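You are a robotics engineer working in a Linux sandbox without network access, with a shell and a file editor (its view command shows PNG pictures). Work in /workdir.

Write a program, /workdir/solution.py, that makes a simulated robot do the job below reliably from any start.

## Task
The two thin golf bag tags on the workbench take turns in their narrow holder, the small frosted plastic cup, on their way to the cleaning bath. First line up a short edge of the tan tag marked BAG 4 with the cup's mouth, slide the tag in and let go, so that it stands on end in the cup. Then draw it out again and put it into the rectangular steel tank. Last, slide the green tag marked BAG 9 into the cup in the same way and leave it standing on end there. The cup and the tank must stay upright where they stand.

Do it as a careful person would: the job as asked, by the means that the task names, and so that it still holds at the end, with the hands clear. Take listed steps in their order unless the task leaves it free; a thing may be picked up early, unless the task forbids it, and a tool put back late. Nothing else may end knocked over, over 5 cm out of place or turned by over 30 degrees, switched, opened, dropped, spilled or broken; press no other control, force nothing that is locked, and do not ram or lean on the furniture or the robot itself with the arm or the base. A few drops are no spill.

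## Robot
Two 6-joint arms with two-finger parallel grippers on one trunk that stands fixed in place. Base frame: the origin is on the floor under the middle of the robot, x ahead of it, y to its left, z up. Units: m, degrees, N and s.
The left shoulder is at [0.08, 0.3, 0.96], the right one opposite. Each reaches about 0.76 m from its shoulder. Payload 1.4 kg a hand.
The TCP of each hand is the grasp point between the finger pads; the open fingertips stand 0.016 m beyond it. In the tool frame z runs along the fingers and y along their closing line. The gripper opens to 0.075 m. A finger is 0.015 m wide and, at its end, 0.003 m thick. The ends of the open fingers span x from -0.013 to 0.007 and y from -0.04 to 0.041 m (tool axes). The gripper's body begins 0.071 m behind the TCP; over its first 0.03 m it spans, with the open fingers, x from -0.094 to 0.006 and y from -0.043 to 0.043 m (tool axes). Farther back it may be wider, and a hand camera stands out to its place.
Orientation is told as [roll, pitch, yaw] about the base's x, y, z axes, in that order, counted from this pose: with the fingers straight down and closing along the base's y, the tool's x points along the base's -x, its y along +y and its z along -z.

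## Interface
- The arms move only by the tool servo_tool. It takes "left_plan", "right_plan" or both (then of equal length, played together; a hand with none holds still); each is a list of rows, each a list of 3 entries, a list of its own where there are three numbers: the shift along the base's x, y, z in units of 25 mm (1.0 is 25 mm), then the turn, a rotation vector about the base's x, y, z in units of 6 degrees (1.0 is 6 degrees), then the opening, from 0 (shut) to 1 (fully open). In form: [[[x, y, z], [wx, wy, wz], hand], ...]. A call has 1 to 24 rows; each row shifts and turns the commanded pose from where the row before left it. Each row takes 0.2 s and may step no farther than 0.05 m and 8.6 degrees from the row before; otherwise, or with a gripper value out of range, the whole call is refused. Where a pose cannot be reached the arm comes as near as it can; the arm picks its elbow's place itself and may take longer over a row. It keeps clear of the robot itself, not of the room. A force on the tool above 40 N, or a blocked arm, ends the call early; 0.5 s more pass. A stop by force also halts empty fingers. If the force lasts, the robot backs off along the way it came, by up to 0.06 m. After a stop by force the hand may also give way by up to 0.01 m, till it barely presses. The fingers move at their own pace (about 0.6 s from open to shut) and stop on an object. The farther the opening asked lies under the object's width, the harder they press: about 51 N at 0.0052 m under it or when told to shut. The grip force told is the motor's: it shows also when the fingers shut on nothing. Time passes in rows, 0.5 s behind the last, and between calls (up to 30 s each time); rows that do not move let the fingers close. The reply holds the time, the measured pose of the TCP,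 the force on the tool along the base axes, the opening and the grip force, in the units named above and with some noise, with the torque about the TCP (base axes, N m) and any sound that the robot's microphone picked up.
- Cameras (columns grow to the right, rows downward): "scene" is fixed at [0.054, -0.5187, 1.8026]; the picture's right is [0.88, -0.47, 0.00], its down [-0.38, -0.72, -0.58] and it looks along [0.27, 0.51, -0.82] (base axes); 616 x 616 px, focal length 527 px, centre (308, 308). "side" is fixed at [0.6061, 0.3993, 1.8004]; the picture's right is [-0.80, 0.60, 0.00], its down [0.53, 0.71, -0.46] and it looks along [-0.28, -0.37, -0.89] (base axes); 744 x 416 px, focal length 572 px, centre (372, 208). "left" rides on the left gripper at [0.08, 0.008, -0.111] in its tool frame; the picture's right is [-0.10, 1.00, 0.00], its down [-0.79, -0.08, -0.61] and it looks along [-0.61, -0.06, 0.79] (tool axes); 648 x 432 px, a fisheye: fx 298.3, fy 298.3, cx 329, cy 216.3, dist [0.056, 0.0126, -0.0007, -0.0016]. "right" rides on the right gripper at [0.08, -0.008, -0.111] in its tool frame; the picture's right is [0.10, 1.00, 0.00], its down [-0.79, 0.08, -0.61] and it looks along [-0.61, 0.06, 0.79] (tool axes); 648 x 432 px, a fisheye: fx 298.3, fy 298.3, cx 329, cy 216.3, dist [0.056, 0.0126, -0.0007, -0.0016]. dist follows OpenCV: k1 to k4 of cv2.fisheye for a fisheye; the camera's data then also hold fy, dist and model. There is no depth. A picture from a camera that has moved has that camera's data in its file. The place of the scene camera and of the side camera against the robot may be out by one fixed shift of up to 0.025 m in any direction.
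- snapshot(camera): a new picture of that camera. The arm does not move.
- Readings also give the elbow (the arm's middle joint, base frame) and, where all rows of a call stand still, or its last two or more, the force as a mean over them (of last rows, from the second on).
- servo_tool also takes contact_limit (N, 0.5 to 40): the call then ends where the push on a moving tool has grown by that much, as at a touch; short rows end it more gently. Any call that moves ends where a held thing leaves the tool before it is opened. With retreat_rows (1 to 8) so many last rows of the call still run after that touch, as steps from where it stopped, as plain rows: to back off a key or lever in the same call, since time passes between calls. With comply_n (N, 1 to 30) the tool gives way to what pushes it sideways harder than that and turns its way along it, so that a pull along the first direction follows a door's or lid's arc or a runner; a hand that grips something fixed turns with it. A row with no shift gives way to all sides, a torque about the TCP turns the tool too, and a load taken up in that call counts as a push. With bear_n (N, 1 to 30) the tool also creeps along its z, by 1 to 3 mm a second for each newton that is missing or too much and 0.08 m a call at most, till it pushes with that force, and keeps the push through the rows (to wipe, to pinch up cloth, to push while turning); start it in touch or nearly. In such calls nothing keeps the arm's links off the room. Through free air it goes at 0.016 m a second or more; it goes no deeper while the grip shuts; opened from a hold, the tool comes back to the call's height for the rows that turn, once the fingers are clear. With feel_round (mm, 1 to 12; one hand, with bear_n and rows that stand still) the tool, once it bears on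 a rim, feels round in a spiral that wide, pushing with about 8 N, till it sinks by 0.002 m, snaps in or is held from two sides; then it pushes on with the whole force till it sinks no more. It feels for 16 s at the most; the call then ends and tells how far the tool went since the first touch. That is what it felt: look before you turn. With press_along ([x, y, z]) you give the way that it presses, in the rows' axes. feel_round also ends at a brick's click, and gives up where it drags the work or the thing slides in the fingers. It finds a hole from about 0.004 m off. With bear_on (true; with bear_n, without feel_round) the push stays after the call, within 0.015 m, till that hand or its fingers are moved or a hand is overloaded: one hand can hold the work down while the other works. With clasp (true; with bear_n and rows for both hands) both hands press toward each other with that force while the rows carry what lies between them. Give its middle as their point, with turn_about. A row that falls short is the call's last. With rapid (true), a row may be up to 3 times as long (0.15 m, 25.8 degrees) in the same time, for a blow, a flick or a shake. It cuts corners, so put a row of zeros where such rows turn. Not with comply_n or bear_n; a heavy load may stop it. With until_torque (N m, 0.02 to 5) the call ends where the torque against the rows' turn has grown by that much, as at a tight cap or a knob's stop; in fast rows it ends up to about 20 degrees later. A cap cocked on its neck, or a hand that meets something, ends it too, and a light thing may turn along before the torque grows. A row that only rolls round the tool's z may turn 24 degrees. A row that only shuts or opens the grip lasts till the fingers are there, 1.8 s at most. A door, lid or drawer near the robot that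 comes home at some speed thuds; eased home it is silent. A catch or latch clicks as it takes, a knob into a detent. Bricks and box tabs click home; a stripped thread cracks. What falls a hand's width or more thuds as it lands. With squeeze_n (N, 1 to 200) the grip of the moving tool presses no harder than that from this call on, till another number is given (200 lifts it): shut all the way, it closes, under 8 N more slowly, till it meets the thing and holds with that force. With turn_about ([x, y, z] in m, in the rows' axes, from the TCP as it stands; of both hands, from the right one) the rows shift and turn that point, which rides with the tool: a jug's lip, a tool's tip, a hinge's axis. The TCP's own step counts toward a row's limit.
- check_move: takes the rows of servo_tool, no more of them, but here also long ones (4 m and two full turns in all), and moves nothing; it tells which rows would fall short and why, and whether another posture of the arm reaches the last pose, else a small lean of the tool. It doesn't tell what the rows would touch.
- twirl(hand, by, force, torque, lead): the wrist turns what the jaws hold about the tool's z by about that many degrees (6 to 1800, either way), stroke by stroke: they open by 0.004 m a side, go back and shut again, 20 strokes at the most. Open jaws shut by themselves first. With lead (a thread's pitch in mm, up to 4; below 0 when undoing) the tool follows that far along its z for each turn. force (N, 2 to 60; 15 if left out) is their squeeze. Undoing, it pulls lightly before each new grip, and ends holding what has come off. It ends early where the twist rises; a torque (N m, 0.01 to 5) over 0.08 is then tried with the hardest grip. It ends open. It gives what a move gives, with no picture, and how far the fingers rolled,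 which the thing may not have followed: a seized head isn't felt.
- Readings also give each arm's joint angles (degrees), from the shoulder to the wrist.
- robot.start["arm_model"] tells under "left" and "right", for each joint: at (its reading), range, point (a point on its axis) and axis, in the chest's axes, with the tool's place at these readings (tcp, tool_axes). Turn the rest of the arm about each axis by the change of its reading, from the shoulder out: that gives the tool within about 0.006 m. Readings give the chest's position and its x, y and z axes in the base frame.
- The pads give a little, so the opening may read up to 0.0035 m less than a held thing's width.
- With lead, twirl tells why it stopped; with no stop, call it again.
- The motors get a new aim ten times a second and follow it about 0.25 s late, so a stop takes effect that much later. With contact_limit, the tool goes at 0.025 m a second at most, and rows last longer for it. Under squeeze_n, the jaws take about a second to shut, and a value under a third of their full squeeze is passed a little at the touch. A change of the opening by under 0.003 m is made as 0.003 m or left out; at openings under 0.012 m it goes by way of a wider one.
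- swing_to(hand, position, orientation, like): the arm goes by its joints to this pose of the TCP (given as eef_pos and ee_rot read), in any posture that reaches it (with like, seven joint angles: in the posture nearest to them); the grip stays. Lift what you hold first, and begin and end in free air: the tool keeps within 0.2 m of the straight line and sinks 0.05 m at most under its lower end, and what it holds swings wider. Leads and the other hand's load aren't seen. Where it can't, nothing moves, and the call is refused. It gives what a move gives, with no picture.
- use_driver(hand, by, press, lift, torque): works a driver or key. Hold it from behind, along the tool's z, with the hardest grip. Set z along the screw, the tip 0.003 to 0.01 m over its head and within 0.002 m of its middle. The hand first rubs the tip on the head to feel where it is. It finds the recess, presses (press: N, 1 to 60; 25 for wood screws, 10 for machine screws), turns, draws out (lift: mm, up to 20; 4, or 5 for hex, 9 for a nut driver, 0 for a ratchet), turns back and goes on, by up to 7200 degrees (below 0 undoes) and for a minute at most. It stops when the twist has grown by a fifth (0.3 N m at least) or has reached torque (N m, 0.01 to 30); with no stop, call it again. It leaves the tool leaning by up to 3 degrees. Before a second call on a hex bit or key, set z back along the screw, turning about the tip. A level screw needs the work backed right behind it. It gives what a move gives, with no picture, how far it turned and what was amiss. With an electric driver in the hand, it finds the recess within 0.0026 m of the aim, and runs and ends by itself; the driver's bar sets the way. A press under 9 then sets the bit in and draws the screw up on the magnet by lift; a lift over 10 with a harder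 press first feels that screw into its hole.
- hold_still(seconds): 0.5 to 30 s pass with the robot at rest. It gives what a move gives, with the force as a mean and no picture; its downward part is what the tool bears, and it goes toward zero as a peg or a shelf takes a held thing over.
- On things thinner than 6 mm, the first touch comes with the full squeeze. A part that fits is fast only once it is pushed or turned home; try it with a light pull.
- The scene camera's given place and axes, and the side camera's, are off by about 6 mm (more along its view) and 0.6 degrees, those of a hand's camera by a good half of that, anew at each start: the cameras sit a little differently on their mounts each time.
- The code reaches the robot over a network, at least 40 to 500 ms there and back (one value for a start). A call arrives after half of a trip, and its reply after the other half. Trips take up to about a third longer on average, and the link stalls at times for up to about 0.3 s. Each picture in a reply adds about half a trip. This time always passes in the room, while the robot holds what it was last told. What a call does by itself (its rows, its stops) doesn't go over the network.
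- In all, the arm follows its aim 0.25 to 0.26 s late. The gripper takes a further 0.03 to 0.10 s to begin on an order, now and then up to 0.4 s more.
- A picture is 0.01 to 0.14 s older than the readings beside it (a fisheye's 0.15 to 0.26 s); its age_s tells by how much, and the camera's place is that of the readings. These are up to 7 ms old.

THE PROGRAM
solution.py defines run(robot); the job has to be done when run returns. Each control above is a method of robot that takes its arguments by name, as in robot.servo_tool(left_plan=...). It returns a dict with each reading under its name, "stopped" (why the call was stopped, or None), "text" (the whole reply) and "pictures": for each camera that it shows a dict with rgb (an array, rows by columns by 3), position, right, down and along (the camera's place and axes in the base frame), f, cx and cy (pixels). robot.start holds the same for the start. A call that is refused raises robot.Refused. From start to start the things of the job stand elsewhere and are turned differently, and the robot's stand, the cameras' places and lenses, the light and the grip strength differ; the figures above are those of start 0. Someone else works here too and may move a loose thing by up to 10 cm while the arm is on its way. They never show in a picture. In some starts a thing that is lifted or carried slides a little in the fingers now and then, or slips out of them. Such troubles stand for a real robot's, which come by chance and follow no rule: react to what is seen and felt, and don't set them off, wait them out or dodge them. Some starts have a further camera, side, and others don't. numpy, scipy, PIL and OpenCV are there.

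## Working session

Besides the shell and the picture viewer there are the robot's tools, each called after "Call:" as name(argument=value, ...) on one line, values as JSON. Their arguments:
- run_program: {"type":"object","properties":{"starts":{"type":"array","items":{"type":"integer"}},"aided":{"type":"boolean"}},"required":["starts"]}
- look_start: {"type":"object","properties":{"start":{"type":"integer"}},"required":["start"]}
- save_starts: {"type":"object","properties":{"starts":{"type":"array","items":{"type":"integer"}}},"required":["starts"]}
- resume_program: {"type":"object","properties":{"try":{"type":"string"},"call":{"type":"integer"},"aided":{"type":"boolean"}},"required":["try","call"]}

Start 0 reads:
clock: 0.0
left_eef_pos: [0.3051, 0.3005, 1.0332]
left_ee_rot: [-0.3, 0.0, -0.1]
left_contact_force: [-0.8, 0.3, -0.6]
left_moment: [0.0, 0.02, -0.04]
left_gripper_width: 0.0752
left_gripper_force: 0.0
left_joint angles: [-0.3, 4.8, 0.0, 87.5, 87.8, 89.7, -0.3]
left_elbow: [0.1019, 0.3001, 1.2232]
right_eef_pos: [0.2354, -0.4614, 1.0337]
right_ee_rot: [0.0, 0.5, -0.6]
right_contact_force: [-0.3, 0.0, -0.6]
right_moment: [0.0, -0.01, -0.01]
right_gripper_width: 0.0752
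right_gripper_force: 0.0
right_joint angles: [-36.3, 1.5, 0.0, 90.9, 88.0, 90.3, -35.7]
right_elbow: [0.082, -0.3161, 1.224]
chest position: [0.0, -0.0001, 0.9599]
chest axes: [[1.0, 0.0, 0.0], [0.0, 1.0, 0.0], [0.0, 0.0, 1.0]]
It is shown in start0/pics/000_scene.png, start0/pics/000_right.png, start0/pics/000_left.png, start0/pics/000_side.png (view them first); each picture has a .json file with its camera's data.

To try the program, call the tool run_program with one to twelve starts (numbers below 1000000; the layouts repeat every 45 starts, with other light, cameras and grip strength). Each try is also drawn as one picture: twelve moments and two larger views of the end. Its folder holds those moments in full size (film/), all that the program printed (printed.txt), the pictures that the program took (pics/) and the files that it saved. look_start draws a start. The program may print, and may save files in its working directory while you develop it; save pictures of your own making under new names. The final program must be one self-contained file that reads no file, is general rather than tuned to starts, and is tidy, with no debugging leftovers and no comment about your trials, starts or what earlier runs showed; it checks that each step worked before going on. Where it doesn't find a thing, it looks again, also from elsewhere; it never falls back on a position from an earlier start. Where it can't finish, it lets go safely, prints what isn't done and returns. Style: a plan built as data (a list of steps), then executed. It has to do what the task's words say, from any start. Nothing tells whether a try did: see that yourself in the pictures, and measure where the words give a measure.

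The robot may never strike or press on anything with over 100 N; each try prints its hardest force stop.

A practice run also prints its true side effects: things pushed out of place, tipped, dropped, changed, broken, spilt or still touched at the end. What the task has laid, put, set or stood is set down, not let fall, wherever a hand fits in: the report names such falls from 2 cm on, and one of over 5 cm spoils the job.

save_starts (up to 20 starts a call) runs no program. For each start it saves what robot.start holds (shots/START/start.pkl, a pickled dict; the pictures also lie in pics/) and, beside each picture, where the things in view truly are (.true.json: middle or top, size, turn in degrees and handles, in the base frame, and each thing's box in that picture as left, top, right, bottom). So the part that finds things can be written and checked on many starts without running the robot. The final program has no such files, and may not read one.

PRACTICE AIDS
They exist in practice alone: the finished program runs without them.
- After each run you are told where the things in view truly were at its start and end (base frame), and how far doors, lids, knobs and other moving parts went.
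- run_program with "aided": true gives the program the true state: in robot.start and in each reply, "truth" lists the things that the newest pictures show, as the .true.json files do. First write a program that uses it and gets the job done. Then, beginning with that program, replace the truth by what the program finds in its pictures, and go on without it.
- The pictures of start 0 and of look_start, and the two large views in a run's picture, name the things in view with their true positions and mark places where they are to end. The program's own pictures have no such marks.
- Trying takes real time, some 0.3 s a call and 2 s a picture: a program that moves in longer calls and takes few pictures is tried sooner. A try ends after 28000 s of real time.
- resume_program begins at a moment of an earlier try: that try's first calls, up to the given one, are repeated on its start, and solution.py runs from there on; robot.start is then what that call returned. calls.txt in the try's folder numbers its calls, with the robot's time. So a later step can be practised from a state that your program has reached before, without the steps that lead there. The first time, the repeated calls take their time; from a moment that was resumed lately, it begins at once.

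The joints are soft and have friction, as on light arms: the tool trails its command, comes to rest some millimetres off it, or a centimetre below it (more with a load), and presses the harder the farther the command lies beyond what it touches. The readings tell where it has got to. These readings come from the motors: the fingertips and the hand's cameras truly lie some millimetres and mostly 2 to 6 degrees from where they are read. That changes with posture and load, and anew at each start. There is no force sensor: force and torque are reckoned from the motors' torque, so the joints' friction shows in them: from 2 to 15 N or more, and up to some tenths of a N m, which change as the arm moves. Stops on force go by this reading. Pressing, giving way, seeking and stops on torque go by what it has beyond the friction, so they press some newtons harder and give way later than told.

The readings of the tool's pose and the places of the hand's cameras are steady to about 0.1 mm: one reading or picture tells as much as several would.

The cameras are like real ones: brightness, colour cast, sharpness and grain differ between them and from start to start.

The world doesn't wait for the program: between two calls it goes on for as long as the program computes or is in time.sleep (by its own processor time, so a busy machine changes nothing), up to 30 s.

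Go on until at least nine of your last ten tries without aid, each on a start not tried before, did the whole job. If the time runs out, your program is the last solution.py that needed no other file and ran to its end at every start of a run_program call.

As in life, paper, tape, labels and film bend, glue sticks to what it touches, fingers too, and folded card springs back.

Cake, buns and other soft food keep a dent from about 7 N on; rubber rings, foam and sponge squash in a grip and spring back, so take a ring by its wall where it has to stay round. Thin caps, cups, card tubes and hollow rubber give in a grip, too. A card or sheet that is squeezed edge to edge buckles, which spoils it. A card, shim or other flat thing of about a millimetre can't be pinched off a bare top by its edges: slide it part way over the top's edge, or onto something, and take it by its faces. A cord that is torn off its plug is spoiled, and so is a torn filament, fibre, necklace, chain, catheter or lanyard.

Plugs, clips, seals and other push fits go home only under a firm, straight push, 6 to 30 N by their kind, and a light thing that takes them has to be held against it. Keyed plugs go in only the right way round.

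```bash
cd /workdir; ls -laR . | head -50; cat start0/pics/*.json; nproc; python3 -c "import cv2,scipy,numpy,sys;print(cv2.__version__,scipy.__version__,numpy.__version__,sys.version)"
```

```text
.:
total 16
drwxr-xr-x  4 agent agent 4096 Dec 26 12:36 .
drwxr-xr-x 22 root  root  4096 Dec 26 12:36 ..
drwxr-xr-x  2 agent agent 4096 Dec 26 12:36 pics
drwxr-xr-x  3 agent agent 4096 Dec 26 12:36 start0

./pics:
total 8
drwxr-xr-x 2 agent agent 4096 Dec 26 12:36 .
drwxr-xr-x 4 agent agent 4096 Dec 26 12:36 ..

./start0:
total 12
drwxr-xr-x 3 agent agent 4096 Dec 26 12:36 .
drwxr-xr-x 4 agent agent 4096 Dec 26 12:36 ..
drwxr-xr-x 2 agent agent 4096 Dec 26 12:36 pics

./start0/pics:
total 1860
drwxr-xr-x 2 agent agent   4096 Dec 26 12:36 .
drwxr-xr-x 3 agent agent   4096 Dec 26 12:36 ..
-rw-r--r-- 1 agent agent    275 Jan  1  1970 000_left.json
-rw-r--r-- 1 agent agent 365735 Jan  1  1970 000_left.png
-rw-r--r-- 1 agent agent    275 Jan  1  1970 000_right.json
-rw-r--r-- 1 agent agent 385578 Jan  1  1970 000_right.png
-rw-r--r-- 1 agent agent    198 Jan  1  1970 000_scene.json
-rw-r--r-- 1 agent agent 591534 Jan  1  1970 000_scene.png
-rw-r--r-- 1 agent agent    196 Jan  1  1970 000_side.json
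-rw-r--r-- 1 agent agent 528134 Jan  1  1970 000_side.png
{"position": [0.2239, 0.3094, 1.144], "right": [0.0981, 0.9952, -0.0065], "down": [0.7876, -0.0737, 0.6116], "along": [0.6082, -0.0652, -0.7911], "f": 298.3, "cx": 329.0, "cy": 216.3, "fy": 298.3, "dist": [0.056, 0.0126, -0.0007, -0.0016], "model": "fisheye", "age_s": 0.226}{"position": [0.1567, -0.4685, 1.1452], "right": [-0.0881, 0.9962, -0.0007], "down": [0.7929, 0.0705, 0.6052], "along": [0.6029, 0.0528, -0.7961], "f": 298.3, "cx": 329.0, "cy": 216.3, "fy": 298.3, "dist": [0.056, 0.0126, -0.0007, -0.0016], "model": "fisheye", "age_s": 0.24}{"position": [0.054, -0.5187, 1.8026], "right": [0.8847, -0.4662, 0.0], "down": [-0.3807, -0.7224, -0.5773], "along": [0.2692, 0.5107, -0.8165], "f": 527.1, "cx": 308.0, "cy": 308.0, "age_s": 0.025}{"position": [0.6061, 0.3993, 1.8004], "right": [-0.7982, 0.6024, 0.0], "down": [0.5343, 0.708, -0.4618], "along": [-0.2782, -0.3686, -0.887], "f": 571.5, "cx": 372.0, "cy": 208.0, "age_s": 0.037}2
4.12.0 1.16.1 2.3.5 3.13.15 (main, Aug  5 2026, 12:25:43) [GCC 15.3.0]
```

View /workdir/start0/pics/000_scene.png

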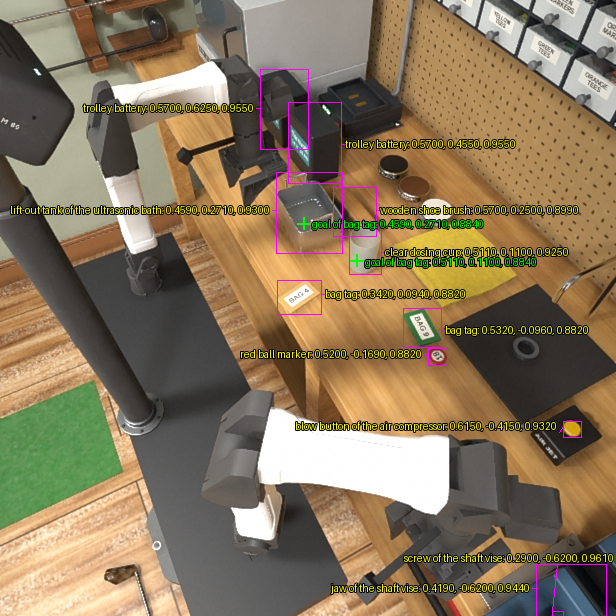

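View /workdir/start0/pics/000_right.png

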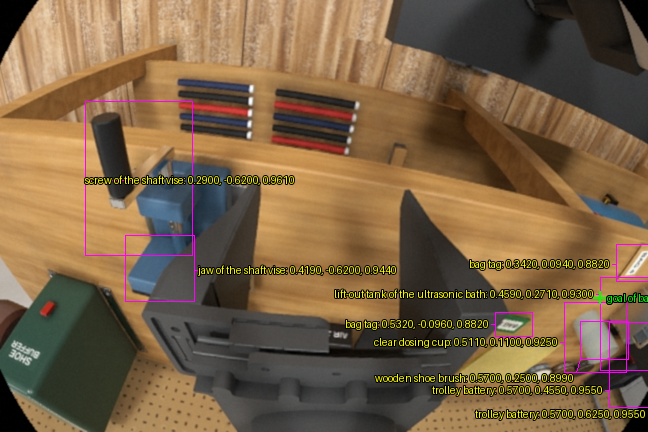

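View /workdir/start0/pics/000_left.png

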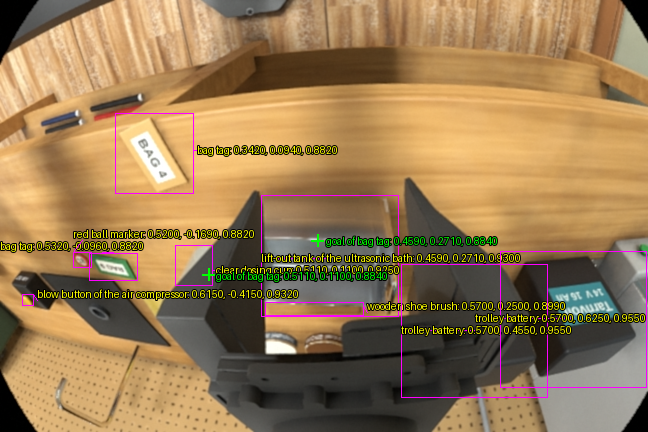

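View /workdir/start0/pics/000_side.png

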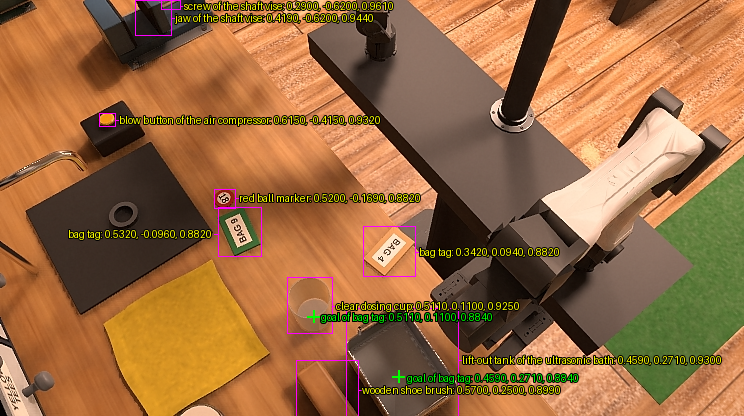

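Call:
save_starts(starts=[0,1,2,3,4,5,6,7,8,9,10,11,12,13,14,15,16,17,18,19])

```text
shots/0: start.pkl, pics/000_scene.true.json, pics/000_right.true.json, pics/000_left.true.json, pics/000_side.true.json
shots/1: start.pkl, pics/000_scene.true.json, pics/000_right.true.json, pics/000_left.true.json, pics/000_side.true.json
shots/2: start.pkl, pics/000_scene.true.json, pics/000_right.true.json, pics/000_left.true.json, pics/000_side.true.json
shots/3: start.pkl, pics/000_scene.true.json, pics/000_right.true.json, pics/000_left.true.json, pics/000_side.true.json
shots/4: start.pkl, pics/000_scene.true.json, pics/000_right.true.json, pics/000_left.true.json, pics/000_side.true.json
shots/5: start.pkl, pics/000_scene.true.json, pics/000_right.true.json, pics/000_left.true.json, pics/000_side.true.json
shots/6: start.pkl, pics/000_scene.true.json, pics/000_right.true.json, pics/000_left.true.json, pics/000_side.true.json
shots/7: start.pkl, pics/000_scene.true.json, pics/000_right.true.json, pics/000_left.true.json, pics/000_side.true.json
shots/8: start.pkl, pics/000_scene.true.json, pics/000_right.true.json, pics/000_left.true.json, pics/000_side.true.json
shots/9: start.pkl, pics/000_scene.true.json, pics/000_right.true.json, pics/000_left.true.json, pics/000_side.true.json
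shots/10: start.pkl, pics/000_scene.true.json, pics/000_right.true.json, pics/000_left.true.json, pics/000_side.true.json
shots/11: start.pkl, pics/000_scene.true.json, pics/000_right.true.json, pics/000_left.true.json, pics/000_side.true.json
shots/12: start.pkl, pics/000_scene.true.json, pics/000_right.true.json, pics/000_left.true.json, pics/000_side.true.json
shots/13: start.pkl, pics/000_scene.true.json, pics/000_right.true.json, pics/000_left.true.json, pics/000_side.true.json
shots/14: start.pkl, pics/000_scene.true.json, pics/000_right.true.json, pics/000_left.true.json, pics/000_side.true.json
shots/15: start.pkl, pics/000_scene.true.json, pics/000_right.true.json, pics/000_left.true.json, pics/000_side.true.json
shots/16: start.pkl, pics/000_scene.true.json, pics/000_right.true.json, pics/000_left.true.json, pics/000_side.true.json
shots/17: start.pkl, pics/000_scene.true.json, pics/000_right.true.json, pics/000_left.true.json, pics/000_side.true.json
shots/18: start.pkl, pics/000_scene.true.json, pics/000_right.true.json, pics/000_left.true.json, pics/000_side.true.json
shots/19: start.pkl, pics/000_scene.true.json, pics/000_right.true.json, pics/000_left.true.json, pics/000_side.true.json
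```

```bash
cd /workdir; ls -R shots/0; cat shots/0/pics/000_scene.true.json; echo; python3 -c "
import pickle
s=pickle.load(open('shots/0/start.pkl','rb'))
for k,v in s.items():
    if k=='pictures':
        for c,p in v.items(): print(c,{a:(b if a!='rgb' else b.shape) for a,b in p.items()})
    else: print(k,':',v)
"
```

```text
shots/0:
pics
start.pkl

shots/0/pics:
000_left.json
000_left.png
000_left.true.json
000_right.json
000_right.png
000_right.true.json
000_scene.json
000_scene.png
000_scene.true.json
000_side.json
000_side.png
000_side.true.json
{"time_s": 0.0, "things": [{"name": "bag tag", "centre": [0.342, 0.094, 0.882], "size": [0.084, 0.05, 0.005], "yaw": 13.0, "tilt": 0, "foot_top_z": [0.88, 0.885], "box": [277, 280, 321, 314]}, {"name": "dosing cup", "top": [0.511, 0.11, 0.884], "size": [0.041, 0.041], "yaw": 67.0}, {"name": "ultrasonic pot", "top": [0.459, 0.271, 0.884], "size": [0.144, 0.104], "yaw": -94.0}, {"name": "bag tag", "centre": [0.532, -0.096, 0.882], "size": [0.084, 0.05, 0.005], "yaw": -99.0, "tilt": 0, "foot_top_z": [0.88, 0.885], "box": [403, 308, 441, 347]}, {"name": "screw of the shaft vise", "centre": [0.29, -0.62, 0.961], "handles": [[0.242, -0.62, 0.995]], "moves": "turns", "axis": [1.0, 0.0, 0.0], "pivot": [0.28, -0.62, 0.93], "now": 0.0, "shut_open": [0.0, 2880.0], "box": [552, 611, 563, 616]}, {"name": "lift-out tank of the ultrasonic bath", "centre": [0.459, 0.271, 0.93], "size": [0.153, 0.11, 0.1], "yaw": -94.0, "tilt": 0, "foot_top_z": [0.88, 0.98], "handles": [[0.464, 0.344, 0.978], [0.454, 0.198, 0.978]], "box": [276, 172, 342, 253]}, {"name": "jaw of the shaft vise", "centre": [0.419, -0.62, 0.944], "moves": "slides", "axis": [1.0, 0.0, 0.0], "now": 0.0, "shut_open": [0.0, 0.048], "box": [536, 564, 606, 616]}, {"name": "wooden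 shoe brush", "centre": [0.57, 0.25, 0.899], "size": [0.14, 0.044, 0.038], "yaw": -90.0, "tilt": 0, "foot_top_z": [0.88, 0.918], "box": [333, 187, 376, 236]}, {"name": "clear dosing cup", "centre": [0.511, 0.11, 0.925], "size": [0.066, 0.064, 0.09], "yaw": 67.0, "tilt": 0, "foot_top_z": [0.88, 0.97], "box": [349, 226, 381, 274]}, {"name": "trolley battery", "centre": [0.57, 0.455, 0.955], "size": [0.13, 0.08, 0.15], "yaw": -90.0, "tilt": 0, "foot_top_z": [0.88, 1.03], "box": [288, 102, 341, 183]}, {"name": "blow button of the air compressor", "centre": [0.615, -0.415, 0.932], "moves": "slides", "axis": [0.0, 0.0, -1.0], "now": -0.0, "shut_open": [0.0, 0.003], "box": [563, 421, 581, 437]}, {"name": "trolley battery", "centre": [0.57, 0.625, 0.955], "size": [0.13, 0.08, 0.15], "yaw": -90.0, "tilt": 0, "foot_top_z": [0.88, 1.03], "box": [260, 69, 308, 149]}, {"name": "red ball marker", "centre": [0.52, -0.169, 0.882], "size": [0.038, 0.038, 0.004], "yaw": 90.0, "tilt": 0, "foot_top_z": [0.88, 0.883], "box": [428, 348, 447, 365]}]}
stopped : None
text : clock: 0.0
left_eef_pos: [0.3051, 0.3005, 1.0332]
left_ee_rot: [-0.3, 0.0, -0.1]
left_contact_force: [-0.8, 0.3, -0.6]
left_moment: [0.0, 0.02, -0.04]
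left_gripper_width: 0.0752
left_gripper_force: 0.0
left_joint angles: [-0.3, 4.8, 0.0, 87.5, 87.8, 89.7, -0.3]
left_elbow: [0.1019, 0.3001, 1.2232]
right_eef_pos: [0.2354, -0.4614, 1.0337]
right_ee_rot: [0.0, 0.5, -0.6]
right_contact_force: [-0.3, 0.0, -0.6]
right_moment: [0.0, -0.01, -0.01]
right_gripper_width: 0.0752
right_gripper_force: 0.0
right_joint angles: [-36.3, 1.5, 0.0, 90.9, 88.0, 90.3, -35.7]
right_elbow: [0.082, -0.3161, 1.224]
chest position: [0.0, -0.0001, 0.9599]
chest axes: [[1.0, 0.0, 0.0], [0.0, 1.0, 0.0], [0.0, 0.0, 1.0]]
clock : 0.0
left_eef_pos : [0.3051, 0.3005, 1.0332]
left_ee_rot : [-0.3, 0.0, -0.1]
left_contact_force : [-0.8, 0.3, -0.6]
left_moment : [0.0, 0.02, -0.04]
left_gripper_width : 0.0752
left_gripper_force : 0.0
left_joint angles : [-0.3, 4.8, 0.0, 87.5, 87.8, 89.7, -0.3]
left_elbow : [0.1019, 0.3001, 1.2232]
right_eef_pos : [0.2354, -0.4614, 1.0337]
right_ee_rot : [0.0, 0.5, -0.6]
right_contact_force : [-0.3, 0.0, -0.6]
right_moment : [0.0, -0.01, -0.01]
right_gripper_width : 0.0752
right_gripper_force : 0.0
right_joint angles : [-36.3, 1.5, 0.0, 90.9, 88.0, 90.3, -35.7]
right_elbow : [0.082, -0.3161, 1.224]
chest position : [0.0, -0.0001, 0.9599]
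chest axes : [[1.0, 0.0, 0.0], [0.0, 1.0, 0.0], [0.0, 0.0, 1.0]]
scene {'position': array([ 0.054 , -0.5187,  1.8026]), 'right': array([ 0.8847, -0.4662,  0.    ]), 'down': array([-0.3807, -0.7224, -0.5773]), 'along': array([ 0.2692,  0.5107, -0.8165]), 'f': 527.1, 'cx': 308.0, 'cy': 308.0, 'age_s': 0.025, 'rgb': (616, 616, 3)}
right {'position': array([ 0.1567, -0.4685,  1.1452]), 'right': array([-8.810e-02,  9.962e-01, -7.000e-04]), 'down': array([0.7929, 0.0705, 0.6052]), 'along': array([ 0.6029,  0.0528, -0.7961]), 'f': 298.3, 'cx': 329.0, 'cy': 216.3, 'fy': 298.3, 'dist': array([ 0.056 ,  0.0126, -0.0007, -0.0016]), 'model': 'fisheye', 'age_s': 0.24, 'rgb': (432, 648, 3)}
left {'position': array([0.2239, 0.3094, 1.144 ]), 'right': array([ 0.0981,  0.9952, -0.0065]), 'down': array([ 0.7876, -0.0737,  0.6116]), 'along': array([ 0.6082, -0.0652, -0.7911]), 'f': 298.3, 'cx': 329.0, 'cy': 216.3, 'fy': 298.3, 'dist': array([ 0.056 ,  0.0126, -0.0007, -0.0016]), 'model': 'fisheye', 'age_s': 0.226, 'rgb': (432, 648, 3)}
side {'position': array([0.6061, 0.3993, 1.8004]), 'right': array([-0.7982,  0.6024,  0.    ]), 'down': array([ 0.5343,  0.708 , -0.4618]), 'along': array([-0.2782, -0.3686, -0.887 ]), 'f': 571.5, 'cx': 372.0, 'cy': 208.0, 'age_s': 0.037, 'rgb': (416, 744, 3)}
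arm_model : {'left': {'at': [-0.26, 4.8, 0.0, 87.46, 87.79, 89.7, -0.34], 'range': [[-148.0, 173.0], [-88.0, 118.0], [0.0, 0.0], [2.0, 175.0], [-88.0, 88.0], [2.0, 178.0], [-118.0, 118.0]], 'point': [[0.06, 0.3, -0.0409], [0.08, 0.3001, 0.0], [0.08, 0.3001, 0.0], [0.1021, 0.3002, 0.2631], [0.3492, 0.3013, 0.3134], [0.3887, 0.3015, 0.2393], [0.3491, 0.3011, 0.2041]], 'axis': [[0.0, 0.0, -1.0], [-0.0045, 1.0, 0.0], [0.0, 0.0, 0.0], [-0.0045, 1.0, 0.0], [-0.0045, 1.0, 0.0], [1.0, 0.0045, -0.0009], [0.0008, 0.0053, 1.0]], 'slides': [False, False, False, False, False, False, False], 'tcp': [0.305, 0.3005, 0.0731], 'tool_axes': [[-1.0, 0.0014, 0.0008], [0.0014, 1.0, -0.0053], [-0.0008, -0.0053, -1.0]]}, 'right': {'at': [-36.26, 1.49, 0.0, 90.86, 88.02, 90.27, -35.68], 'range': [[-148.0, 173.0], [-88.0, 118.0], [0.0, 0.0], [2.0, 175.0], [-88.0, 88.0], [2.0, 178.0], [-118.0, 118.0]], 'point': [[0.06, -0.3, -0.0409], [0.0761, -0.3118, 0.0], [0.0761, -0.3118, 0.0], [0.0817, -0.3159, 0.2639], [0.281, -0.4621, 0.3138], [0.3125, -0.4852, 0.2396], [0.2803, -0.4618, 0.2045]], 'axis': [[0.0, 0.0, 1.0], [0.5914, 0.8063, 0.0], [0.0, 0.0, 0.0], [0.5914, 0.8063, 0.0], [0.5914, 0.8063, 0.0], [-0.8063, 0.5914, 0.0065], [-0.0081, 0.0, -1.0]], 'slides': [False, False, False, False, False, False, False], 'tcp': [0.2353, -0.4614, 0.0739], 'tool_axes': [[-0.9999, 0.01, 0.0081], [0.01, 1.0, -0.0001], [-0.0081, 0.0, -1.0]]}}
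```

Call:
save_starts(starts=[20,21,22,23,24,25,26,27,28,29,30,31,32,33,34,35,36,37,38,39])

```text
shots/20: start.pkl, pics/000_scene.true.json, pics/000_right.true.json, pics/000_left.true.json, pics/000_side.true.json
shots/21: start.pkl, pics/000_scene.true.json, pics/000_right.true.json, pics/000_left.true.json, pics/000_side.true.json
shots/22: start.pkl, pics/000_scene.true.json, pics/000_right.true.json, pics/000_left.true.json, pics/000_side.true.json
shots/23: start.pkl, pics/000_scene.true.json, pics/000_right.true.json, pics/000_left.true.json, pics/000_side.true.json
shots/24: start.pkl, pics/000_scene.true.json, pics/000_right.true.json, pics/000_left.true.json, pics/000_side.true.json
shots/25: start.pkl, pics/000_scene.true.json, pics/000_right.true.json, pics/000_left.true.json, pics/000_side.true.json
shots/26: start.pkl, pics/000_scene.true.json, pics/000_right.true.json, pics/000_left.true.json, pics/000_side.true.json
shots/27: start.pkl, pics/000_scene.true.json, pics/000_right.true.json, pics/000_left.true.json, pics/000_side.true.json
shots/28: start.pkl, pics/000_scene.true.json, pics/000_right.true.json, pics/000_left.true.json, pics/000_side.true.json
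shots/29: start.pkl, pics/000_scene.true.json, pics/000_right.true.json, pics/000_left.true.json, pics/000_side.true.json
shots/30: start.pkl, pics/000_scene.true.json, pics/000_right.true.json, pics/000_left.true.json, pics/000_side.true.json
shots/31: start.pkl, pics/000_scene.true.json, pics/000_right.true.json, pics/000_left.true.json, pics/000_side.true.json
shots/32: start.pkl, pics/000_scene.true.json, pics/000_right.true.json, pics/000_left.true.json, pics/000_side.true.json
shots/33: start.pkl, pics/000_scene.true.json, pics/000_right.true.json, pics/000_left.true.json, pics/000_side.true.json
shots/34: start.pkl, pics/000_scene.true.json, pics/000_right.true.json, pics/000_left.true.json, pics/000_side.true.json
shots/35: start.pkl, pics/000_scene.true.json, pics/000_right.true.json, pics/000_left.true.json, pics/000_side.true.json
shots/36: start.pkl, pics/000_scene.true.json, pics/000_right.true.json, pics/000_left.true.json, pics/000_side.true.json
shots/37: start.pkl, pics/000_scene.true.json, pics/000_right.true.json, pics/000_left.true.json, pics/000_side.true.json
shots/38: start.pkl, pics/000_scene.true.json, pics/000_right.true.json, pics/000_left.true.json, pics/000_side.true.json
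shots/39: start.pkl, pics/000_scene.true.json, pics/000_right.true.json, pics/000_left.true.json, pics/000_side.true.json
```

Call:
save_starts(starts=[40,41,42,43,44,45,46,47,48,49,50,51,52,53,54,55,56,57,58,59])

```text
shots/40: start.pkl, pics/000_scene.true.json, pics/000_right.true.json, pics/000_left.true.json, pics/000_side.true.json
shots/41: start.pkl, pics/000_scene.true.json, pics/000_right.true.json, pics/000_left.true.json, pics/000_side.true.json
shots/42: start.pkl, pics/000_scene.true.json, pics/000_right.true.json, pics/000_left.true.json, pics/000_side.true.json
shots/43: start.pkl, pics/000_scene.true.json, pics/000_right.true.json, pics/000_left.true.json, pics/000_side.true.json
shots/44: start.pkl, pics/000_scene.true.json, pics/000_right.true.json, pics/000_left.true.json, pics/000_side.true.json
shots/45: start.pkl, pics/000_scene.true.json, pics/000_right.true.json, pics/000_left.true.json, pics/000_side.true.json
shots/46: start.pkl, pics/000_scene.true.json, pics/000_right.true.json, pics/000_left.true.json, pics/000_side.true.json
shots/47: start.pkl, pics/000_scene.true.json, pics/000_right.true.json, pics/000_left.true.json, pics/000_side.true.json
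shots/48: start.pkl, pics/000_scene.true.json, pics/000_right.true.json, pics/000_left.true.json, pics/000_side.true.json
shots/49: start.pkl, pics/000_scene.true.json, pics/000_right.true.json, pics/000_left.true.json, pics/000_side.true.json
shots/50: start.pkl, pics/000_scene.true.json, pics/000_right.true.json, pics/000_left.true.json, pics/000_side.true.json
shots/51: start.pkl, pics/000_scene.true.json, pics/000_right.true.json, pics/000_left.true.json, pics/000_side.true.json
shots/52: start.pkl, pics/000_scene.true.json, pics/000_right.true.json, pics/000_left.true.json, pics/000_side.true.json
shots/53: start.pkl, pics/000_scene.true.json, pics/000_right.true.json, pics/000_left.true.json, pics/000_side.true.json
shots/54: start.pkl, pics/000_scene.true.json, pics/000_right.true.json, pics/000_left.true.json, pics/000_side.true.json
shots/55: start.pkl, pics/000_scene.true.json, pics/000_right.true.json, pics/000_left.true.json, pics/000_side.true.json
shots/56: start.pkl, pics/000_scene.true.json, pics/000_right.true.json, pics/000_left.true.json, pics/000_side.true.json
shots/57: start.pkl, pics/000_scene.true.json, pics/000_right.true.json, pics/000_left.true.json, pics/000_side.true.json
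shots/58: start.pkl, pics/000_scene.true.json, pics/000_right.true.json, pics/000_left.true.json, pics/000_side.true.json
shots/59: start.pkl, pics/000_scene.true.json, pics/000_right.true.json, pics/000_left.true.json, pics/000_side.true.json
```

```bash
cd /workdir; mkdir -p dev; cat > dev/summ.py <<'E'
import pickle,json,glob,os,numpy as np
for s in range(60):
    st=pickle.load(open(f'shots/{s}/start.pkl','rb'))
    th={}
    for f in glob.glob(f'shots/{s}/pics/*.true.json'):
        for t in json.load(open(f))['things']:
            c=t.get('centre',t.get('top'))
            th[(t['name'],tuple(c))]=t
    o=f"{s:2d} {list(st['pictures'])[3:]} sc={st['pictures']['scene']['position'].round(2)} "
    for (n,c),t in sorted(th.items()):
        if n in('bag tag','clear dosing cup','lift-out tank of the ultrasonic bath'):
            o+=f"| {n[:5]} {c} {t['size']} y{t['yaw']:.0f} "
    print(o)
E
python3 dev/summ.py
```

```text
 0 ['side'] sc=[ 0.05 -0.52  1.8 ] | bag t (0.342, 0.094, 0.882) [0.084, 0.05, 0.005] y13 | bag t (0.532, -0.096, 0.882) [0.084, 0.05, 0.005] y-99 | clear (0.511, 0.11, 0.925) [0.066, 0.064, 0.09] y67 | lift- (0.459, 0.271, 0.93) [0.153, 0.11, 0.1] y-94 
 1 ['side'] sc=[-0.11 -0.68  2.07] | bag t (0.371, -0.074, 0.882) [0.084, 0.05, 0.005] y119 | bag t (0.475, -0.103, 0.882) [0.084, 0.05, 0.005] y-48 | clear (0.449, 0.067, 0.925) [0.066, 0.064, 0.09] y-62 | lift- (0.456, 0.245, 0.93) [0.153, 0.11, 0.1] y-84 
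 2 ['side'] sc=[ 0.13 -0.62  1.72] | bag t (0.397, -0.06, 0.882) [0.084, 0.05, 0.005] y-171 | bag t (0.433, -0.158, 0.882) [0.084, 0.05, 0.005] y61 | clear (0.467, 0.042, 0.925) [0.066, 0.064, 0.09] y-7 | lift- (0.487, 0.228, 0.93) [0.153, 0.11, 0.1] y-116 
 3 ['side'] sc=[0.78 0.38 1.76] | bag t (0.46, -0.29, 0.882) [0.084, 0.05, 0.005] y-22 | bag t (0.541, -0.186, 0.882) [0.084, 0.05, 0.005] y-89 | clear (0.511, -0.053, 0.925) [0.066, 0.064, 0.09] y-107 | lift- (0.449, 0.208, 0.93) [0.153, 0.11, 0.1] y-32 
 4 ['side'] sc=[0.64 0.29 1.78] | bag t (0.341, -0.137, 0.882) [0.084, 0.05, 0.005] y147 | bag t (0.511, -0.174, 0.882) [0.084, 0.05, 0.005] y140 | clear (0.431, 0.029, 0.925) [0.066, 0.064, 0.09] y-23 | lift- (0.428, 0.206, 0.93) [0.153, 0.11, 0.1] y31 
 5 ['side'] sc=[0.64 1.   1.86] | bag t (0.379, 0.097, 0.882) [0.084, 0.05, 0.005] y-176 | bag t (0.523, -0.06, 0.882) [0.084, 0.05, 0.005] y-172 | clear (0.478, 0.101, 0.925) [0.066, 0.064, 0.09] y-101 | lift- (0.396, 0.394, 0.93) [0.153, 0.11, 0.1] y-145 
 6 ['side'] sc=[0.11 0.42 1.72] | bag t (0.341, -0.167, 0.882) [0.084, 0.05, 0.005] y101 | bag t (0.456, -0.352, 0.882) [0.084, 0.05, 0.005] y-80 | clear (0.488, -0.137, 0.925) [0.066, 0.064, 0.09] y8 | lift- (0.489, 0.059, 0.93) [0.153, 0.11, 0.1] y-2 
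 7 ['side'] sc=[0.78 0.3  1.78] | bag t (0.352, -0.195, 0.882) [0.084, 0.05, 0.005] y47 | bag t (0.469, -0.14, 0.882) [0.084, 0.05, 0.005] y-132 | clear (0.545, 0.017, 0.925) [0.066, 0.064, 0.09] y74 | lift- (0.378, 0.277, 0.93) [0.153, 0.11, 0.1] y-67 
 8 ['side'] sc=[ 0.61 -0.52  1.79] | bag t (0.389, -0.063, 0.882) [0.084, 0.05, 0.005] y-168 | bag t (0.508, -0.215, 0.882) [0.084, 0.05, 0.005] y-14 | lift- (0.4, 0.272, 0.93) [0.153, 0.11, 0.1] y-162 
 9 ['side'] sc=[-0.02 -0.44  1.75] | bag t (0.375, -0.188, 0.882) [0.084, 0.05, 0.005] y162 | bag t (0.496, -0.144, 0.882) [0.084, 0.05, 0.005] y113 | clear (0.481, -0.002, 0.925) [0.066, 0.064, 0.09] y108 | lift- (0.444, 0.2, 0.93) [0.153, 0.11, 0.1] y-178 
10 ['side'] sc=[0.76 0.58 1.54] | bag t (0.476, -0.323, 0.882) [0.084, 0.05, 0.005] y-53 | bag t (0.494, -0.12, 0.882) [0.084, 0.05, 0.005] y88 | clear (0.599, -0.01, 0.925) [0.066, 0.064, 0.09] y-20 | lift- (0.452, 0.134, 0.93) [0.153, 0.11, 0.1] y-12 
11 ['side'] sc=[0.69 0.57 1.63] | bag t (0.343, -0.125, 0.882) [0.084, 0.05, 0.005] y-56 | bag t (0.547, -0.177, 0.882) [0.084, 0.05, 0.005] y-130 | clear (0.49, 0.039, 0.925) [0.066, 0.064, 0.09] y109 | lift- (0.404, 0.272, 0.93) [0.153, 0.11, 0.1] y-124 
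12 ['side'] sc=[ 0.2  -0.49  1.72] | bag t (0.412, -0.071, 0.882) [0.084, 0.05, 0.005] y-133 | bag t (0.503, -0.212, 0.882) [0.084, 0.05, 0.005] y-83 | clear (0.513, -0.077, 0.925) [0.066, 0.064, 0.09] y82 | lift- (0.444, 0.287, 0.93) [0.153, 0.11, 0.1] y15 
13 ['side'] sc=[ 0.04 -0.35  1.73] | bag t (0.389, -0.112, 0.882) [0.084, 0.05, 0.005] y-97 | bag t (0.49, -0.192, 0.882) [0.084, 0.05, 0.005] y150 | clear (0.543, -0.065, 0.925) [0.066, 0.064, 0.09] y-8 | lift- (0.48, 0.068, 0.93) [0.153, 0.11, 0.1] y3 
14 ['side'] sc=[0.71 0.9  1.84] | bag t (0.479, -0.23, 0.882) [0.084, 0.05, 0.005] y-124 | bag t (0.547, -0.1, 0.882) [0.084, 0.05, 0.005] y-21 | clear (0.528, 0.06, 0.925) [0.066, 0.064, 0.09] y-18 | lift- (0.395, 0.221, 0.93) [0.153, 0.11, 0.1] y92 
15 ['side'] sc=[0.51 0.57 1.67] | bag t (0.341, -0.229, 0.882) [0.084, 0.05, 0.005] y91 | bag t (0.522, -0.261, 0.882) [0.084, 0.05, 0.005] y-107 | lift- (0.42, 0.257, 0.93) [0.153, 0.11, 0.1] y144 
16 ['side'] sc=[ 0.75 -0.72  1.8 ] | bag t (0.466, -0.485, 0.882) [0.084, 0.05, 0.005] y-111 | bag t (0.556, -0.361, 0.882) [0.084, 0.05, 0.005] y32 | lift- (0.449, 0.006, 0.93) [0.153, 0.11, 0.1] y-81 
17 ['side'] sc=[0.79 0.82 1.7 ] | bag t (0.347, -0.192, 0.882) [0.084, 0.05, 0.005] y110 | bag t (0.448, -0.36, 0.882) [0.084, 0.05, 0.005] y-35 | lift- (0.391, 0.119, 0.93) [0.153, 0.11, 0.1] y63 
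18 ['side'] sc=[ 0.68 -0.75  1.92] | bag t (0.429, -0.013, 0.882) [0.084, 0.05, 0.005] y36 | bag t (0.516, -0.212, 0.882) [0.084, 0.05, 0.005] y157 | clear (0.54, -0.047, 0.925) [0.066, 0.064, 0.09] y67 | lift- (0.407, 0.25, 0.93) [0.153, 0.11, 0.1] y-67 
19 ['side'] sc=[ 0.37 -0.81  1.51] | bag t (0.426, -0.381, 0.882) [0.084, 0.05, 0.005] y7 | bag t (0.48, -0.248, 0.882) [0.084, 0.05, 0.005] y35 | lift- (0.5, 0.009, 0.93) [0.153, 0.11, 0.1] y-174 
20 ['side'] sc=[ 0.03 -0.57  2.02] | bag t (0.426, -0.007, 0.882) [0.084, 0.05, 0.005] y85 | bag t (0.586, -0.123, 0.882) [0.084, 0.05, 0.005] y15 | clear (0.599, -0.001, 0.925) [0.066, 0.064, 0.09] y84 | lift- (0.469, 0.153, 0.93) [0.153, 0.11, 0.1] y48 
21 ['side'] sc=[ 0.13 -0.58  1.77] | bag t (0.426, -0.08, 0.882) [0.084, 0.05, 0.005] y90 | bag t (0.431, -0.225, 0.882) [0.084, 0.05, 0.005] y123 | clear (0.501, 0.05, 0.925) [0.066, 0.064, 0.09] y-146 | lift- (0.371, 0.236, 0.93) [0.153, 0.11, 0.1] y117 
22 ['side'] sc=[0.46 0.59 1.76] | bag t (0.336, -0.096, 0.882) [0.084, 0.05, 0.005] y-38 | bag t (0.448, -0.198, 0.882) [0.084, 0.05, 0.005] y157 | clear (0.491, -0.002, 0.925) [0.066, 0.064, 0.09] y-141 | lift- (0.429, 0.355, 0.93) [0.153, 0.11, 0.1] y166 
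23 ['side'] sc=[ 0.66 -0.5   1.77] | bag t (0.371, -0.261, 0.882) [0.084, 0.05, 0.005] y-2 | bag t (0.423, -0.155, 0.882) [0.084, 0.05, 0.005] y-175 | clear (0.407, 0.028, 0.925) [0.066, 0.064, 0.09] y128 | lift- (0.425, 0.26, 0.93) [0.153, 0.11, 0.1] y107 
24 ['side'] sc=[0.73 0.5  1.57] | bag t (0.475, -0.17, 0.882) [0.084, 0.05, 0.005] y-78 | bag t (0.489, -0.301, 0.882) [0.084, 0.05, 0.005] y-100 | clear (0.455, 0.001, 0.925) [0.066, 0.064, 0.09] y28 | lift- (0.405, 0.197, 0.93) [0.153, 0.11, 0.1] y59 
25 ['side'] sc=[0.76 0.2  1.74] | bag t (0.351, -0.207, 0.882) [0.084, 0.05, 0.005] y104 | bag t (0.495, -0.098, 0.882) [0.084, 0.05, 0.005] y-176 | clear (0.5, 0.036, 0.925) [0.066, 0.064, 0.09] y-91 | lift- (0.382, 0.188, 0.93) [0.153, 0.11, 0.1] y15 
26 ['side'] sc=[0.74 0.33 1.8 ] | bag t (0.507, -0.2, 0.882) [0.084, 0.05, 0.005] y178 | bag t (0.554, -0.323, 0.882) [0.084, 0.05, 0.005] y-142 | clear (0.479, -0.115, 0.925) [0.066, 0.064, 0.09] y-121 | lift- (0.437, 0.155, 0.93) [0.153, 0.11, 0.1] y6 
27 ['side'] sc=[-0.03 -0.4   1.77] | bag t (0.415, -0.238, 0.882) [0.084, 0.05, 0.005] y-33 | bag t (0.49, -0.336, 0.882) [0.084, 0.05, 0.005] y8 | clear (0.532, 0.027, 0.925) [0.066, 0.064, 0.09] y-38 | lift- (0.369, 0.183, 0.93) [0.153, 0.11, 0.1] y-6 
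28 ['side'] sc=[0.69 0.55 2.03] | bag t (0.356, -0.131, 0.882) [0.084, 0.05, 0.005] y-142 | bag t (0.416, -0.046, 0.882) [0.084, 0.05, 0.005] y-177 | clear (0.52, -0.027, 0.925) [0.066, 0.064, 0.09] y131 | lift- (0.402, 0.19, 0.93) [0.153, 0.11, 0.1] y103 
29 ['side'] sc=[0.73 0.23 1.8 ] | bag t (0.372, -0.126, 0.882) [0.084, 0.05, 0.005] y171 | bag t (0.455, -0.305, 0.882) [0.084, 0.05, 0.005] y89 | clear (0.488, 0.08, 0.925) [0.066, 0.064, 0.09] y157 | lift- (0.412, 0.234, 0.93) [0.153, 0.11, 0.1] y35 
30 ['side'] sc=[ 0.35 -0.75  1.64] | bag t (0.418, -0.188, 0.882) [0.084, 0.05, 0.005] y138 | bag t (0.523, -0.056, 0.882) [0.084, 0.05, 0.005] y-67 | clear (0.491, 0.163, 0.925) [0.066, 0.064, 0.09] y-23 | lift- (0.501, 0.338, 0.93) [0.153, 0.11, 0.1] y-6 
31 ['side'] sc=[ 0.22 -0.66  1.66] | bag t (0.464, -0.041, 0.882) [0.084, 0.05, 0.005] y-7 | bag t (0.475, -0.135, 0.882) [0.084, 0.05, 0.005] y155 | clear (0.521, 0.033, 0.925) [0.066, 0.064, 0.09] y179 | lift- (0.381, 0.147, 0.93) [0.153, 0.11, 0.1] y26 
32 ['side'] sc=[ 0.74 -0.45  1.67] | bag t (0.335, -0.227, 0.882) [0.084, 0.05, 0.005] y-33 | bag t (0.46, -0.281, 0.882) [0.084, 0.05, 0.005] y-81 | clear (0.476, -0.077, 0.925) [0.066, 0.064, 0.09] y7 | lift- (0.396, 0.188, 0.93) [0.153, 0.11, 0.1] y-6 
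33 ['side'] sc=[0.77 0.33 1.85] | bag t (0.435, -0.446, 0.882) [0.084, 0.05, 0.005] y-143 | bag t (0.571, -0.495, 0.882) [0.084, 0.05, 0.005] y134 | clear (0.457, -0.341, 0.925) [0.066, 0.064, 0.09] y-159 | lift- (0.48, -0.003, 0.93) [0.153, 0.11, 0.1] y-13 
34 ['side'] sc=[0.54 0.52 1.69] | bag t (0.386, -0.104, 0.882) [0.084, 0.05, 0.005] y57 | bag t (0.456, -0.244, 0.882) [0.084, 0.05, 0.005] y4 | clear (0.537, 0.042, 0.925) [0.066, 0.064, 0.09] y166 | lift- (0.493, 0.222, 0.93) [0.153, 0.11, 0.1] y148 
35 ['side'] sc=[ 0.69 -1.26  2.07] | bag t (0.372, -0.288, 0.882) [0.084, 0.05, 0.005] y32 | bag t (0.515, -0.236, 0.882) [0.084, 0.05, 0.005] y71 | clear (0.474, -0.11, 0.925) [0.066, 0.064, 0.09] y5 | lift- (0.485, 0.02, 0.93) [0.153, 0.11, 0.1] y86 
36 ['side'] sc=[0.64 0.74 1.97] | bag t (0.384, -0.274, 0.882) [0.084, 0.05, 0.005] y35 | bag t (0.511, -0.403, 0.882) [0.084, 0.05, 0.005] y-69 | clear (0.537, -0.29, 0.925) [0.066, 0.064, 0.09] y158 | lift- (0.445, -0.041, 0.93) [0.153, 0.11, 0.1] y-37 
37 ['side'] sc=[ 0.53 -0.62  1.75] | bag t (0.383, -0.106, 0.882) [0.084, 0.05, 0.005] y162 | bag t (0.395, -0.207, 0.882) [0.084, 0.05, 0.005] y139 | clear (0.413, 0.065, 0.925) [0.066, 0.064, 0.09] y-154 | lift- (0.43, 0.308, 0.93) [0.153, 0.11, 0.1] y-39 
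38 ['side'] sc=[0.62 0.56 1.66] | bag t (0.398, -0.095, 0.882) [0.084, 0.05, 0.005] y17 | bag t (0.416, -0.202, 0.882) [0.084, 0.05, 0.005] y79 | lift- (0.42, 0.268, 0.93) [0.153, 0.11, 0.1] y43 
39 ['side'] sc=[ 0.68 -0.53  1.74] | bag t (0.364, -0.143, 0.882) [0.084, 0.05, 0.005] y153 | bag t (0.499, -0.157, 0.882) [0.084, 0.05, 0.005] y172 | clear (0.427, 0.057, 0.925) [0.066, 0.064, 0.09] y-99 | lift- (0.386, 0.234, 0.93) [0.153, 0.11, 0.1] y-65 
40 ['side'] sc=[0.73 0.54 1.6 ] | bag t (0.436, -0.249, 0.882) [0.084, 0.05, 0.005] y-75 | bag t (0.583, -0.089, 0.882) [0.084, 0.05, 0.005] y-17 | clear (0.477, -0.033, 0.925) [0.066, 0.064, 0.09] y28 | lift- (0.499, 0.109, 0.93) [0.153, 0.11, 0.1] y9 
41 ['side'] sc=[ 0.13 -0.61  1.75] | bag t (0.422, 0.141, 0.882) [0.084, 0.05, 0.005] y-5 | bag t (0.423, -0.018, 0.882) [0.084, 0.05, 0.005] y-29 | clear (0.491, 0.219, 0.925) [0.066, 0.064, 0.09] y94 | lift- (0.35, 0.273, 0.93) [0.153, 0.11, 0.1] y78 
42 ['side'] sc=[ 0.52 -1.14  2.29] | bag t (0.34, -0.092, 0.882) [0.084, 0.05, 0.005] y-135 | bag t (0.398, -0.204, 0.882) [0.084, 0.05, 0.005] y165 | clear (0.488, 0.087, 0.925) [0.066, 0.064, 0.09] y-3 | lift- (0.449, 0.249, 0.93) [0.153, 0.11, 0.1] y-30 
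43 ['side'] sc=[ 0.57 -0.47  1.72] | bag t (0.446, -0.152, 0.882) [0.084, 0.05, 0.005] y-131 | bag t (0.569, -0.171, 0.882) [0.084, 0.05, 0.005] y-176 | clear (0.565, -0.09, 0.925) [0.066, 0.064, 0.09] y-13 | lift- (0.424, 0.075, 0.93) [0.153, 0.11, 0.1] y37 
44 ['side'] sc=[ 0.73 -0.39  1.8 ] | bag t (0.38, -0.037, 0.882) [0.084, 0.05, 0.005] y110 | bag t (0.521, -0.029, 0.882) [0.084, 0.05, 0.005] y-50 | clear (0.402, 0.086, 0.925) [0.066, 0.064, 0.09] y90 | lift- (0.404, 0.244, 0.93) [0.153, 0.11, 0.1] y100 
45 ['side'] sc=[ 0.02 -0.61  1.72] | bag t (0.342, 0.094, 0.882) [0.084, 0.05, 0.005] y13 | bag t (0.532, -0.096, 0.882) [0.084, 0.05, 0.005] y-99 | clear (0.511, 0.11, 0.925) [0.066, 0.064, 0.09] y67 | lift- (0.459, 0.271, 0.93) [0.153, 0.11, 0.1] y-94 
46 ['side'] sc=[ 0.69 -0.75  1.51] | bag t (0.371, -0.074, 0.882) [0.084, 0.05, 0.005] y119 | bag t (0.475, -0.103, 0.882) [0.084, 0.05, 0.005] y-48 | clear (0.449, 0.067, 0.925) [0.066, 0.064, 0.09] y-62 | lift- (0.456, 0.245, 0.93) [0.153, 0.11, 0.1] y-84 
47 ['side'] sc=[ 0.34 -0.69  1.7 ] | bag t (0.397, -0.06, 0.882) [0.084, 0.05, 0.005] y-171 | bag t (0.433, -0.158, 0.882) [0.084, 0.05, 0.005] y61 | clear (0.467, 0.042, 0.925) [0.066, 0.064, 0.09] y-7 | lift- (0.487, 0.228, 0.93) [0.153, 0.11, 0.1] y-116 
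48 ['side'] sc=[0.82 0.59 1.56] | bag t (0.46, -0.29, 0.882) [0.084, 0.05, 0.005] y-22 | bag t (0.541, -0.186, 0.882) [0.084, 0.05, 0.005] y-89 | clear (0.511, -0.053, 0.925) [0.066, 0.064, 0.09] y-107 | lift- (0.449, 0.208, 0.93) [0.153, 0.11, 0.1] y-32 
49 ['side'] sc=[0.76 0.82 1.75] | bag t (0.341, -0.137, 0.882) [0.084, 0.05, 0.005] y147 | bag t (0.511, -0.174, 0.882) [0.084, 0.05, 0.005] y140 | clear (0.431, 0.029, 0.925) [0.066, 0.064, 0.09] y-23 | lift- (0.428, 0.206, 0.93) [0.153, 0.11, 0.1] y31 
50 ['side'] sc=[ 0.49 -0.65  1.75] | bag t (0.379, 0.097, 0.882) [0.084, 0.05, 0.005] y-176 | bag t (0.523, -0.06, 0.882) [0.084, 0.05, 0.005] y-172 | clear (0.478, 0.101, 0.925) [0.066, 0.064, 0.09] y-101 | lift- (0.396, 0.394, 0.93) [0.153, 0.11, 0.1] y-145 
51 ['side'] sc=[0.66 0.54 1.54] | bag t (0.341, -0.167, 0.882) [0.084, 0.05, 0.005] y101 | bag t (0.456, -0.352, 0.882) [0.084, 0.05, 0.005] y-80 | clear (0.488, -0.137, 0.925) [0.066, 0.064, 0.09] y8 | lift- (0.489, 0.059, 0.93) [0.153, 0.11, 0.1] y-2 
52 ['side'] sc=[0.73 0.86 1.83] | bag t (0.352, -0.195, 0.882) [0.084, 0.05, 0.005] y47 | bag t (0.469, -0.14, 0.882) [0.084, 0.05, 0.005] y-132 | clear (0.545, 0.017, 0.925) [0.066, 0.064, 0.09] y74 | lift- (0.378, 0.277, 0.93) [0.153, 0.11, 0.1] y-67 
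53 ['side'] sc=[ 0.74 -0.66  2.09] | bag t (0.389, -0.063, 0.882) [0.084, 0.05, 0.005] y-168 | bag t (0.508, -0.215, 0.882) [0.084, 0.05, 0.005] y-14 | lift- (0.4, 0.272, 0.93) [0.153, 0.11, 0.1] y-162 
54 ['side'] sc=[ 0.62 -0.63  1.63] | bag t (0.375, -0.188, 0.882) [0.084, 0.05, 0.005] y162 | bag t (0.496, -0.144, 0.882) [0.084, 0.05, 0.005] y113 | clear (0.481, -0.002, 0.925) [0.066, 0.064, 0.09] y108 | lift- (0.444, 0.2, 0.93) [0.153, 0.11, 0.1] y-178 
55 ['side'] sc=[0.81 0.43 1.66] | bag t (0.476, -0.323, 0.882) [0.084, 0.05, 0.005] y-53 | bag t (0.494, -0.12, 0.882) [0.084, 0.05, 0.005] y88 | clear (0.599, -0.01, 0.925) [0.066, 0.064, 0.09] y-20 | lift- (0.452, 0.134, 0.93) [0.153, 0.11, 0.1] y-12 
56 ['side'] sc=[0.75 0.83 1.86] | bag t (0.343, -0.125, 0.882) [0.084, 0.05, 0.005] y-56 | bag t (0.547, -0.177, 0.882) [0.084, 0.05, 0.005] y-130 | clear (0.49, 0.039, 0.925) [0.066, 0.064, 0.09] y109 | lift- (0.404, 0.272, 0.93) [0.153, 0.11, 0.1] y-124 
57 ['side'] sc=[ 0.72 -0.54  1.56] | bag t (0.412, -0.071, 0.882) [0.084, 0.05, 0.005] y-133 | bag t (0.503, -0.212, 0.882) [0.084, 0.05, 0.005] y-83 | clear (0.513, -0.077, 0.925) [0.066, 0.064, 0.09] y82 | lift- (0.444, 0.287, 0.93) [0.153, 0.11, 0.1] y15 
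58 ['side'] sc=[0.79 0.51 1.51] | bag t (0.389, -0.112, 0.882) [0.084, 0.05, 0.005] y-97 | bag t (0.49, -0.192, 0.882) [0.084, 0.05, 0.005] y150 | clear (0.543, -0.065, 0.925) [0.066, 0.064, 0.09] y-8 | lift- (0.48, 0.068, 0.93) [0.153, 0.11, 0.1] y3 
59 ['side'] sc=[0.08 0.45 1.76] | bag t (0.479, -0.23, 0.882) [0.084, 0.05, 0.005] y-124 | bag t (0.547, -0.1, 0.882) [0.084, 0.05, 0.005] y-21 | clear (0.528, 0.06, 0.925) [0.066, 0.064, 0.09] y-18 | lift- (0.395, 0.221, 0.93) [0.153, 0.11, 0.1] y92 
```

```bash
cd /workdir; cat > dev/mont.py <<'E'
import pickle,sys,numpy as np,cv2
cam=sys.argv[1]; ss=[int(a) for a in sys.argv[3:]]
ims=[]
for s in ss:
    st=pickle.load(open(f'shots/{s}/start.pkl','rb'))
    if cam not in st['pictures']: continue
    im=st['pictures'][cam]['rgb'][:,:,::-1].copy()
    im=cv2.resize(im,(616,int(616*im.shape[0]/im.shape[1])))
    cv2.putText(im,str(s),(5,25),0,1,(0,255,255),2)
    ims.append(im)
H=max(i.shape[0] for i in ims)
ims=[np.pad(i,((0,H-i.shape[0]),(0,0),(0,0))) for i in ims]
while len(ims)%3: ims.append(ims[0]*0)
cv2.imwrite(sys.argv[2],np.vstack([np.hstack(ims[i:i+3]) for i in range(0,len(ims),3)]))
E
python3 dev/mont.py scene dev/m1.png 0 1 2 3 4 5 6 7 8
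```

```text
(no output)
```

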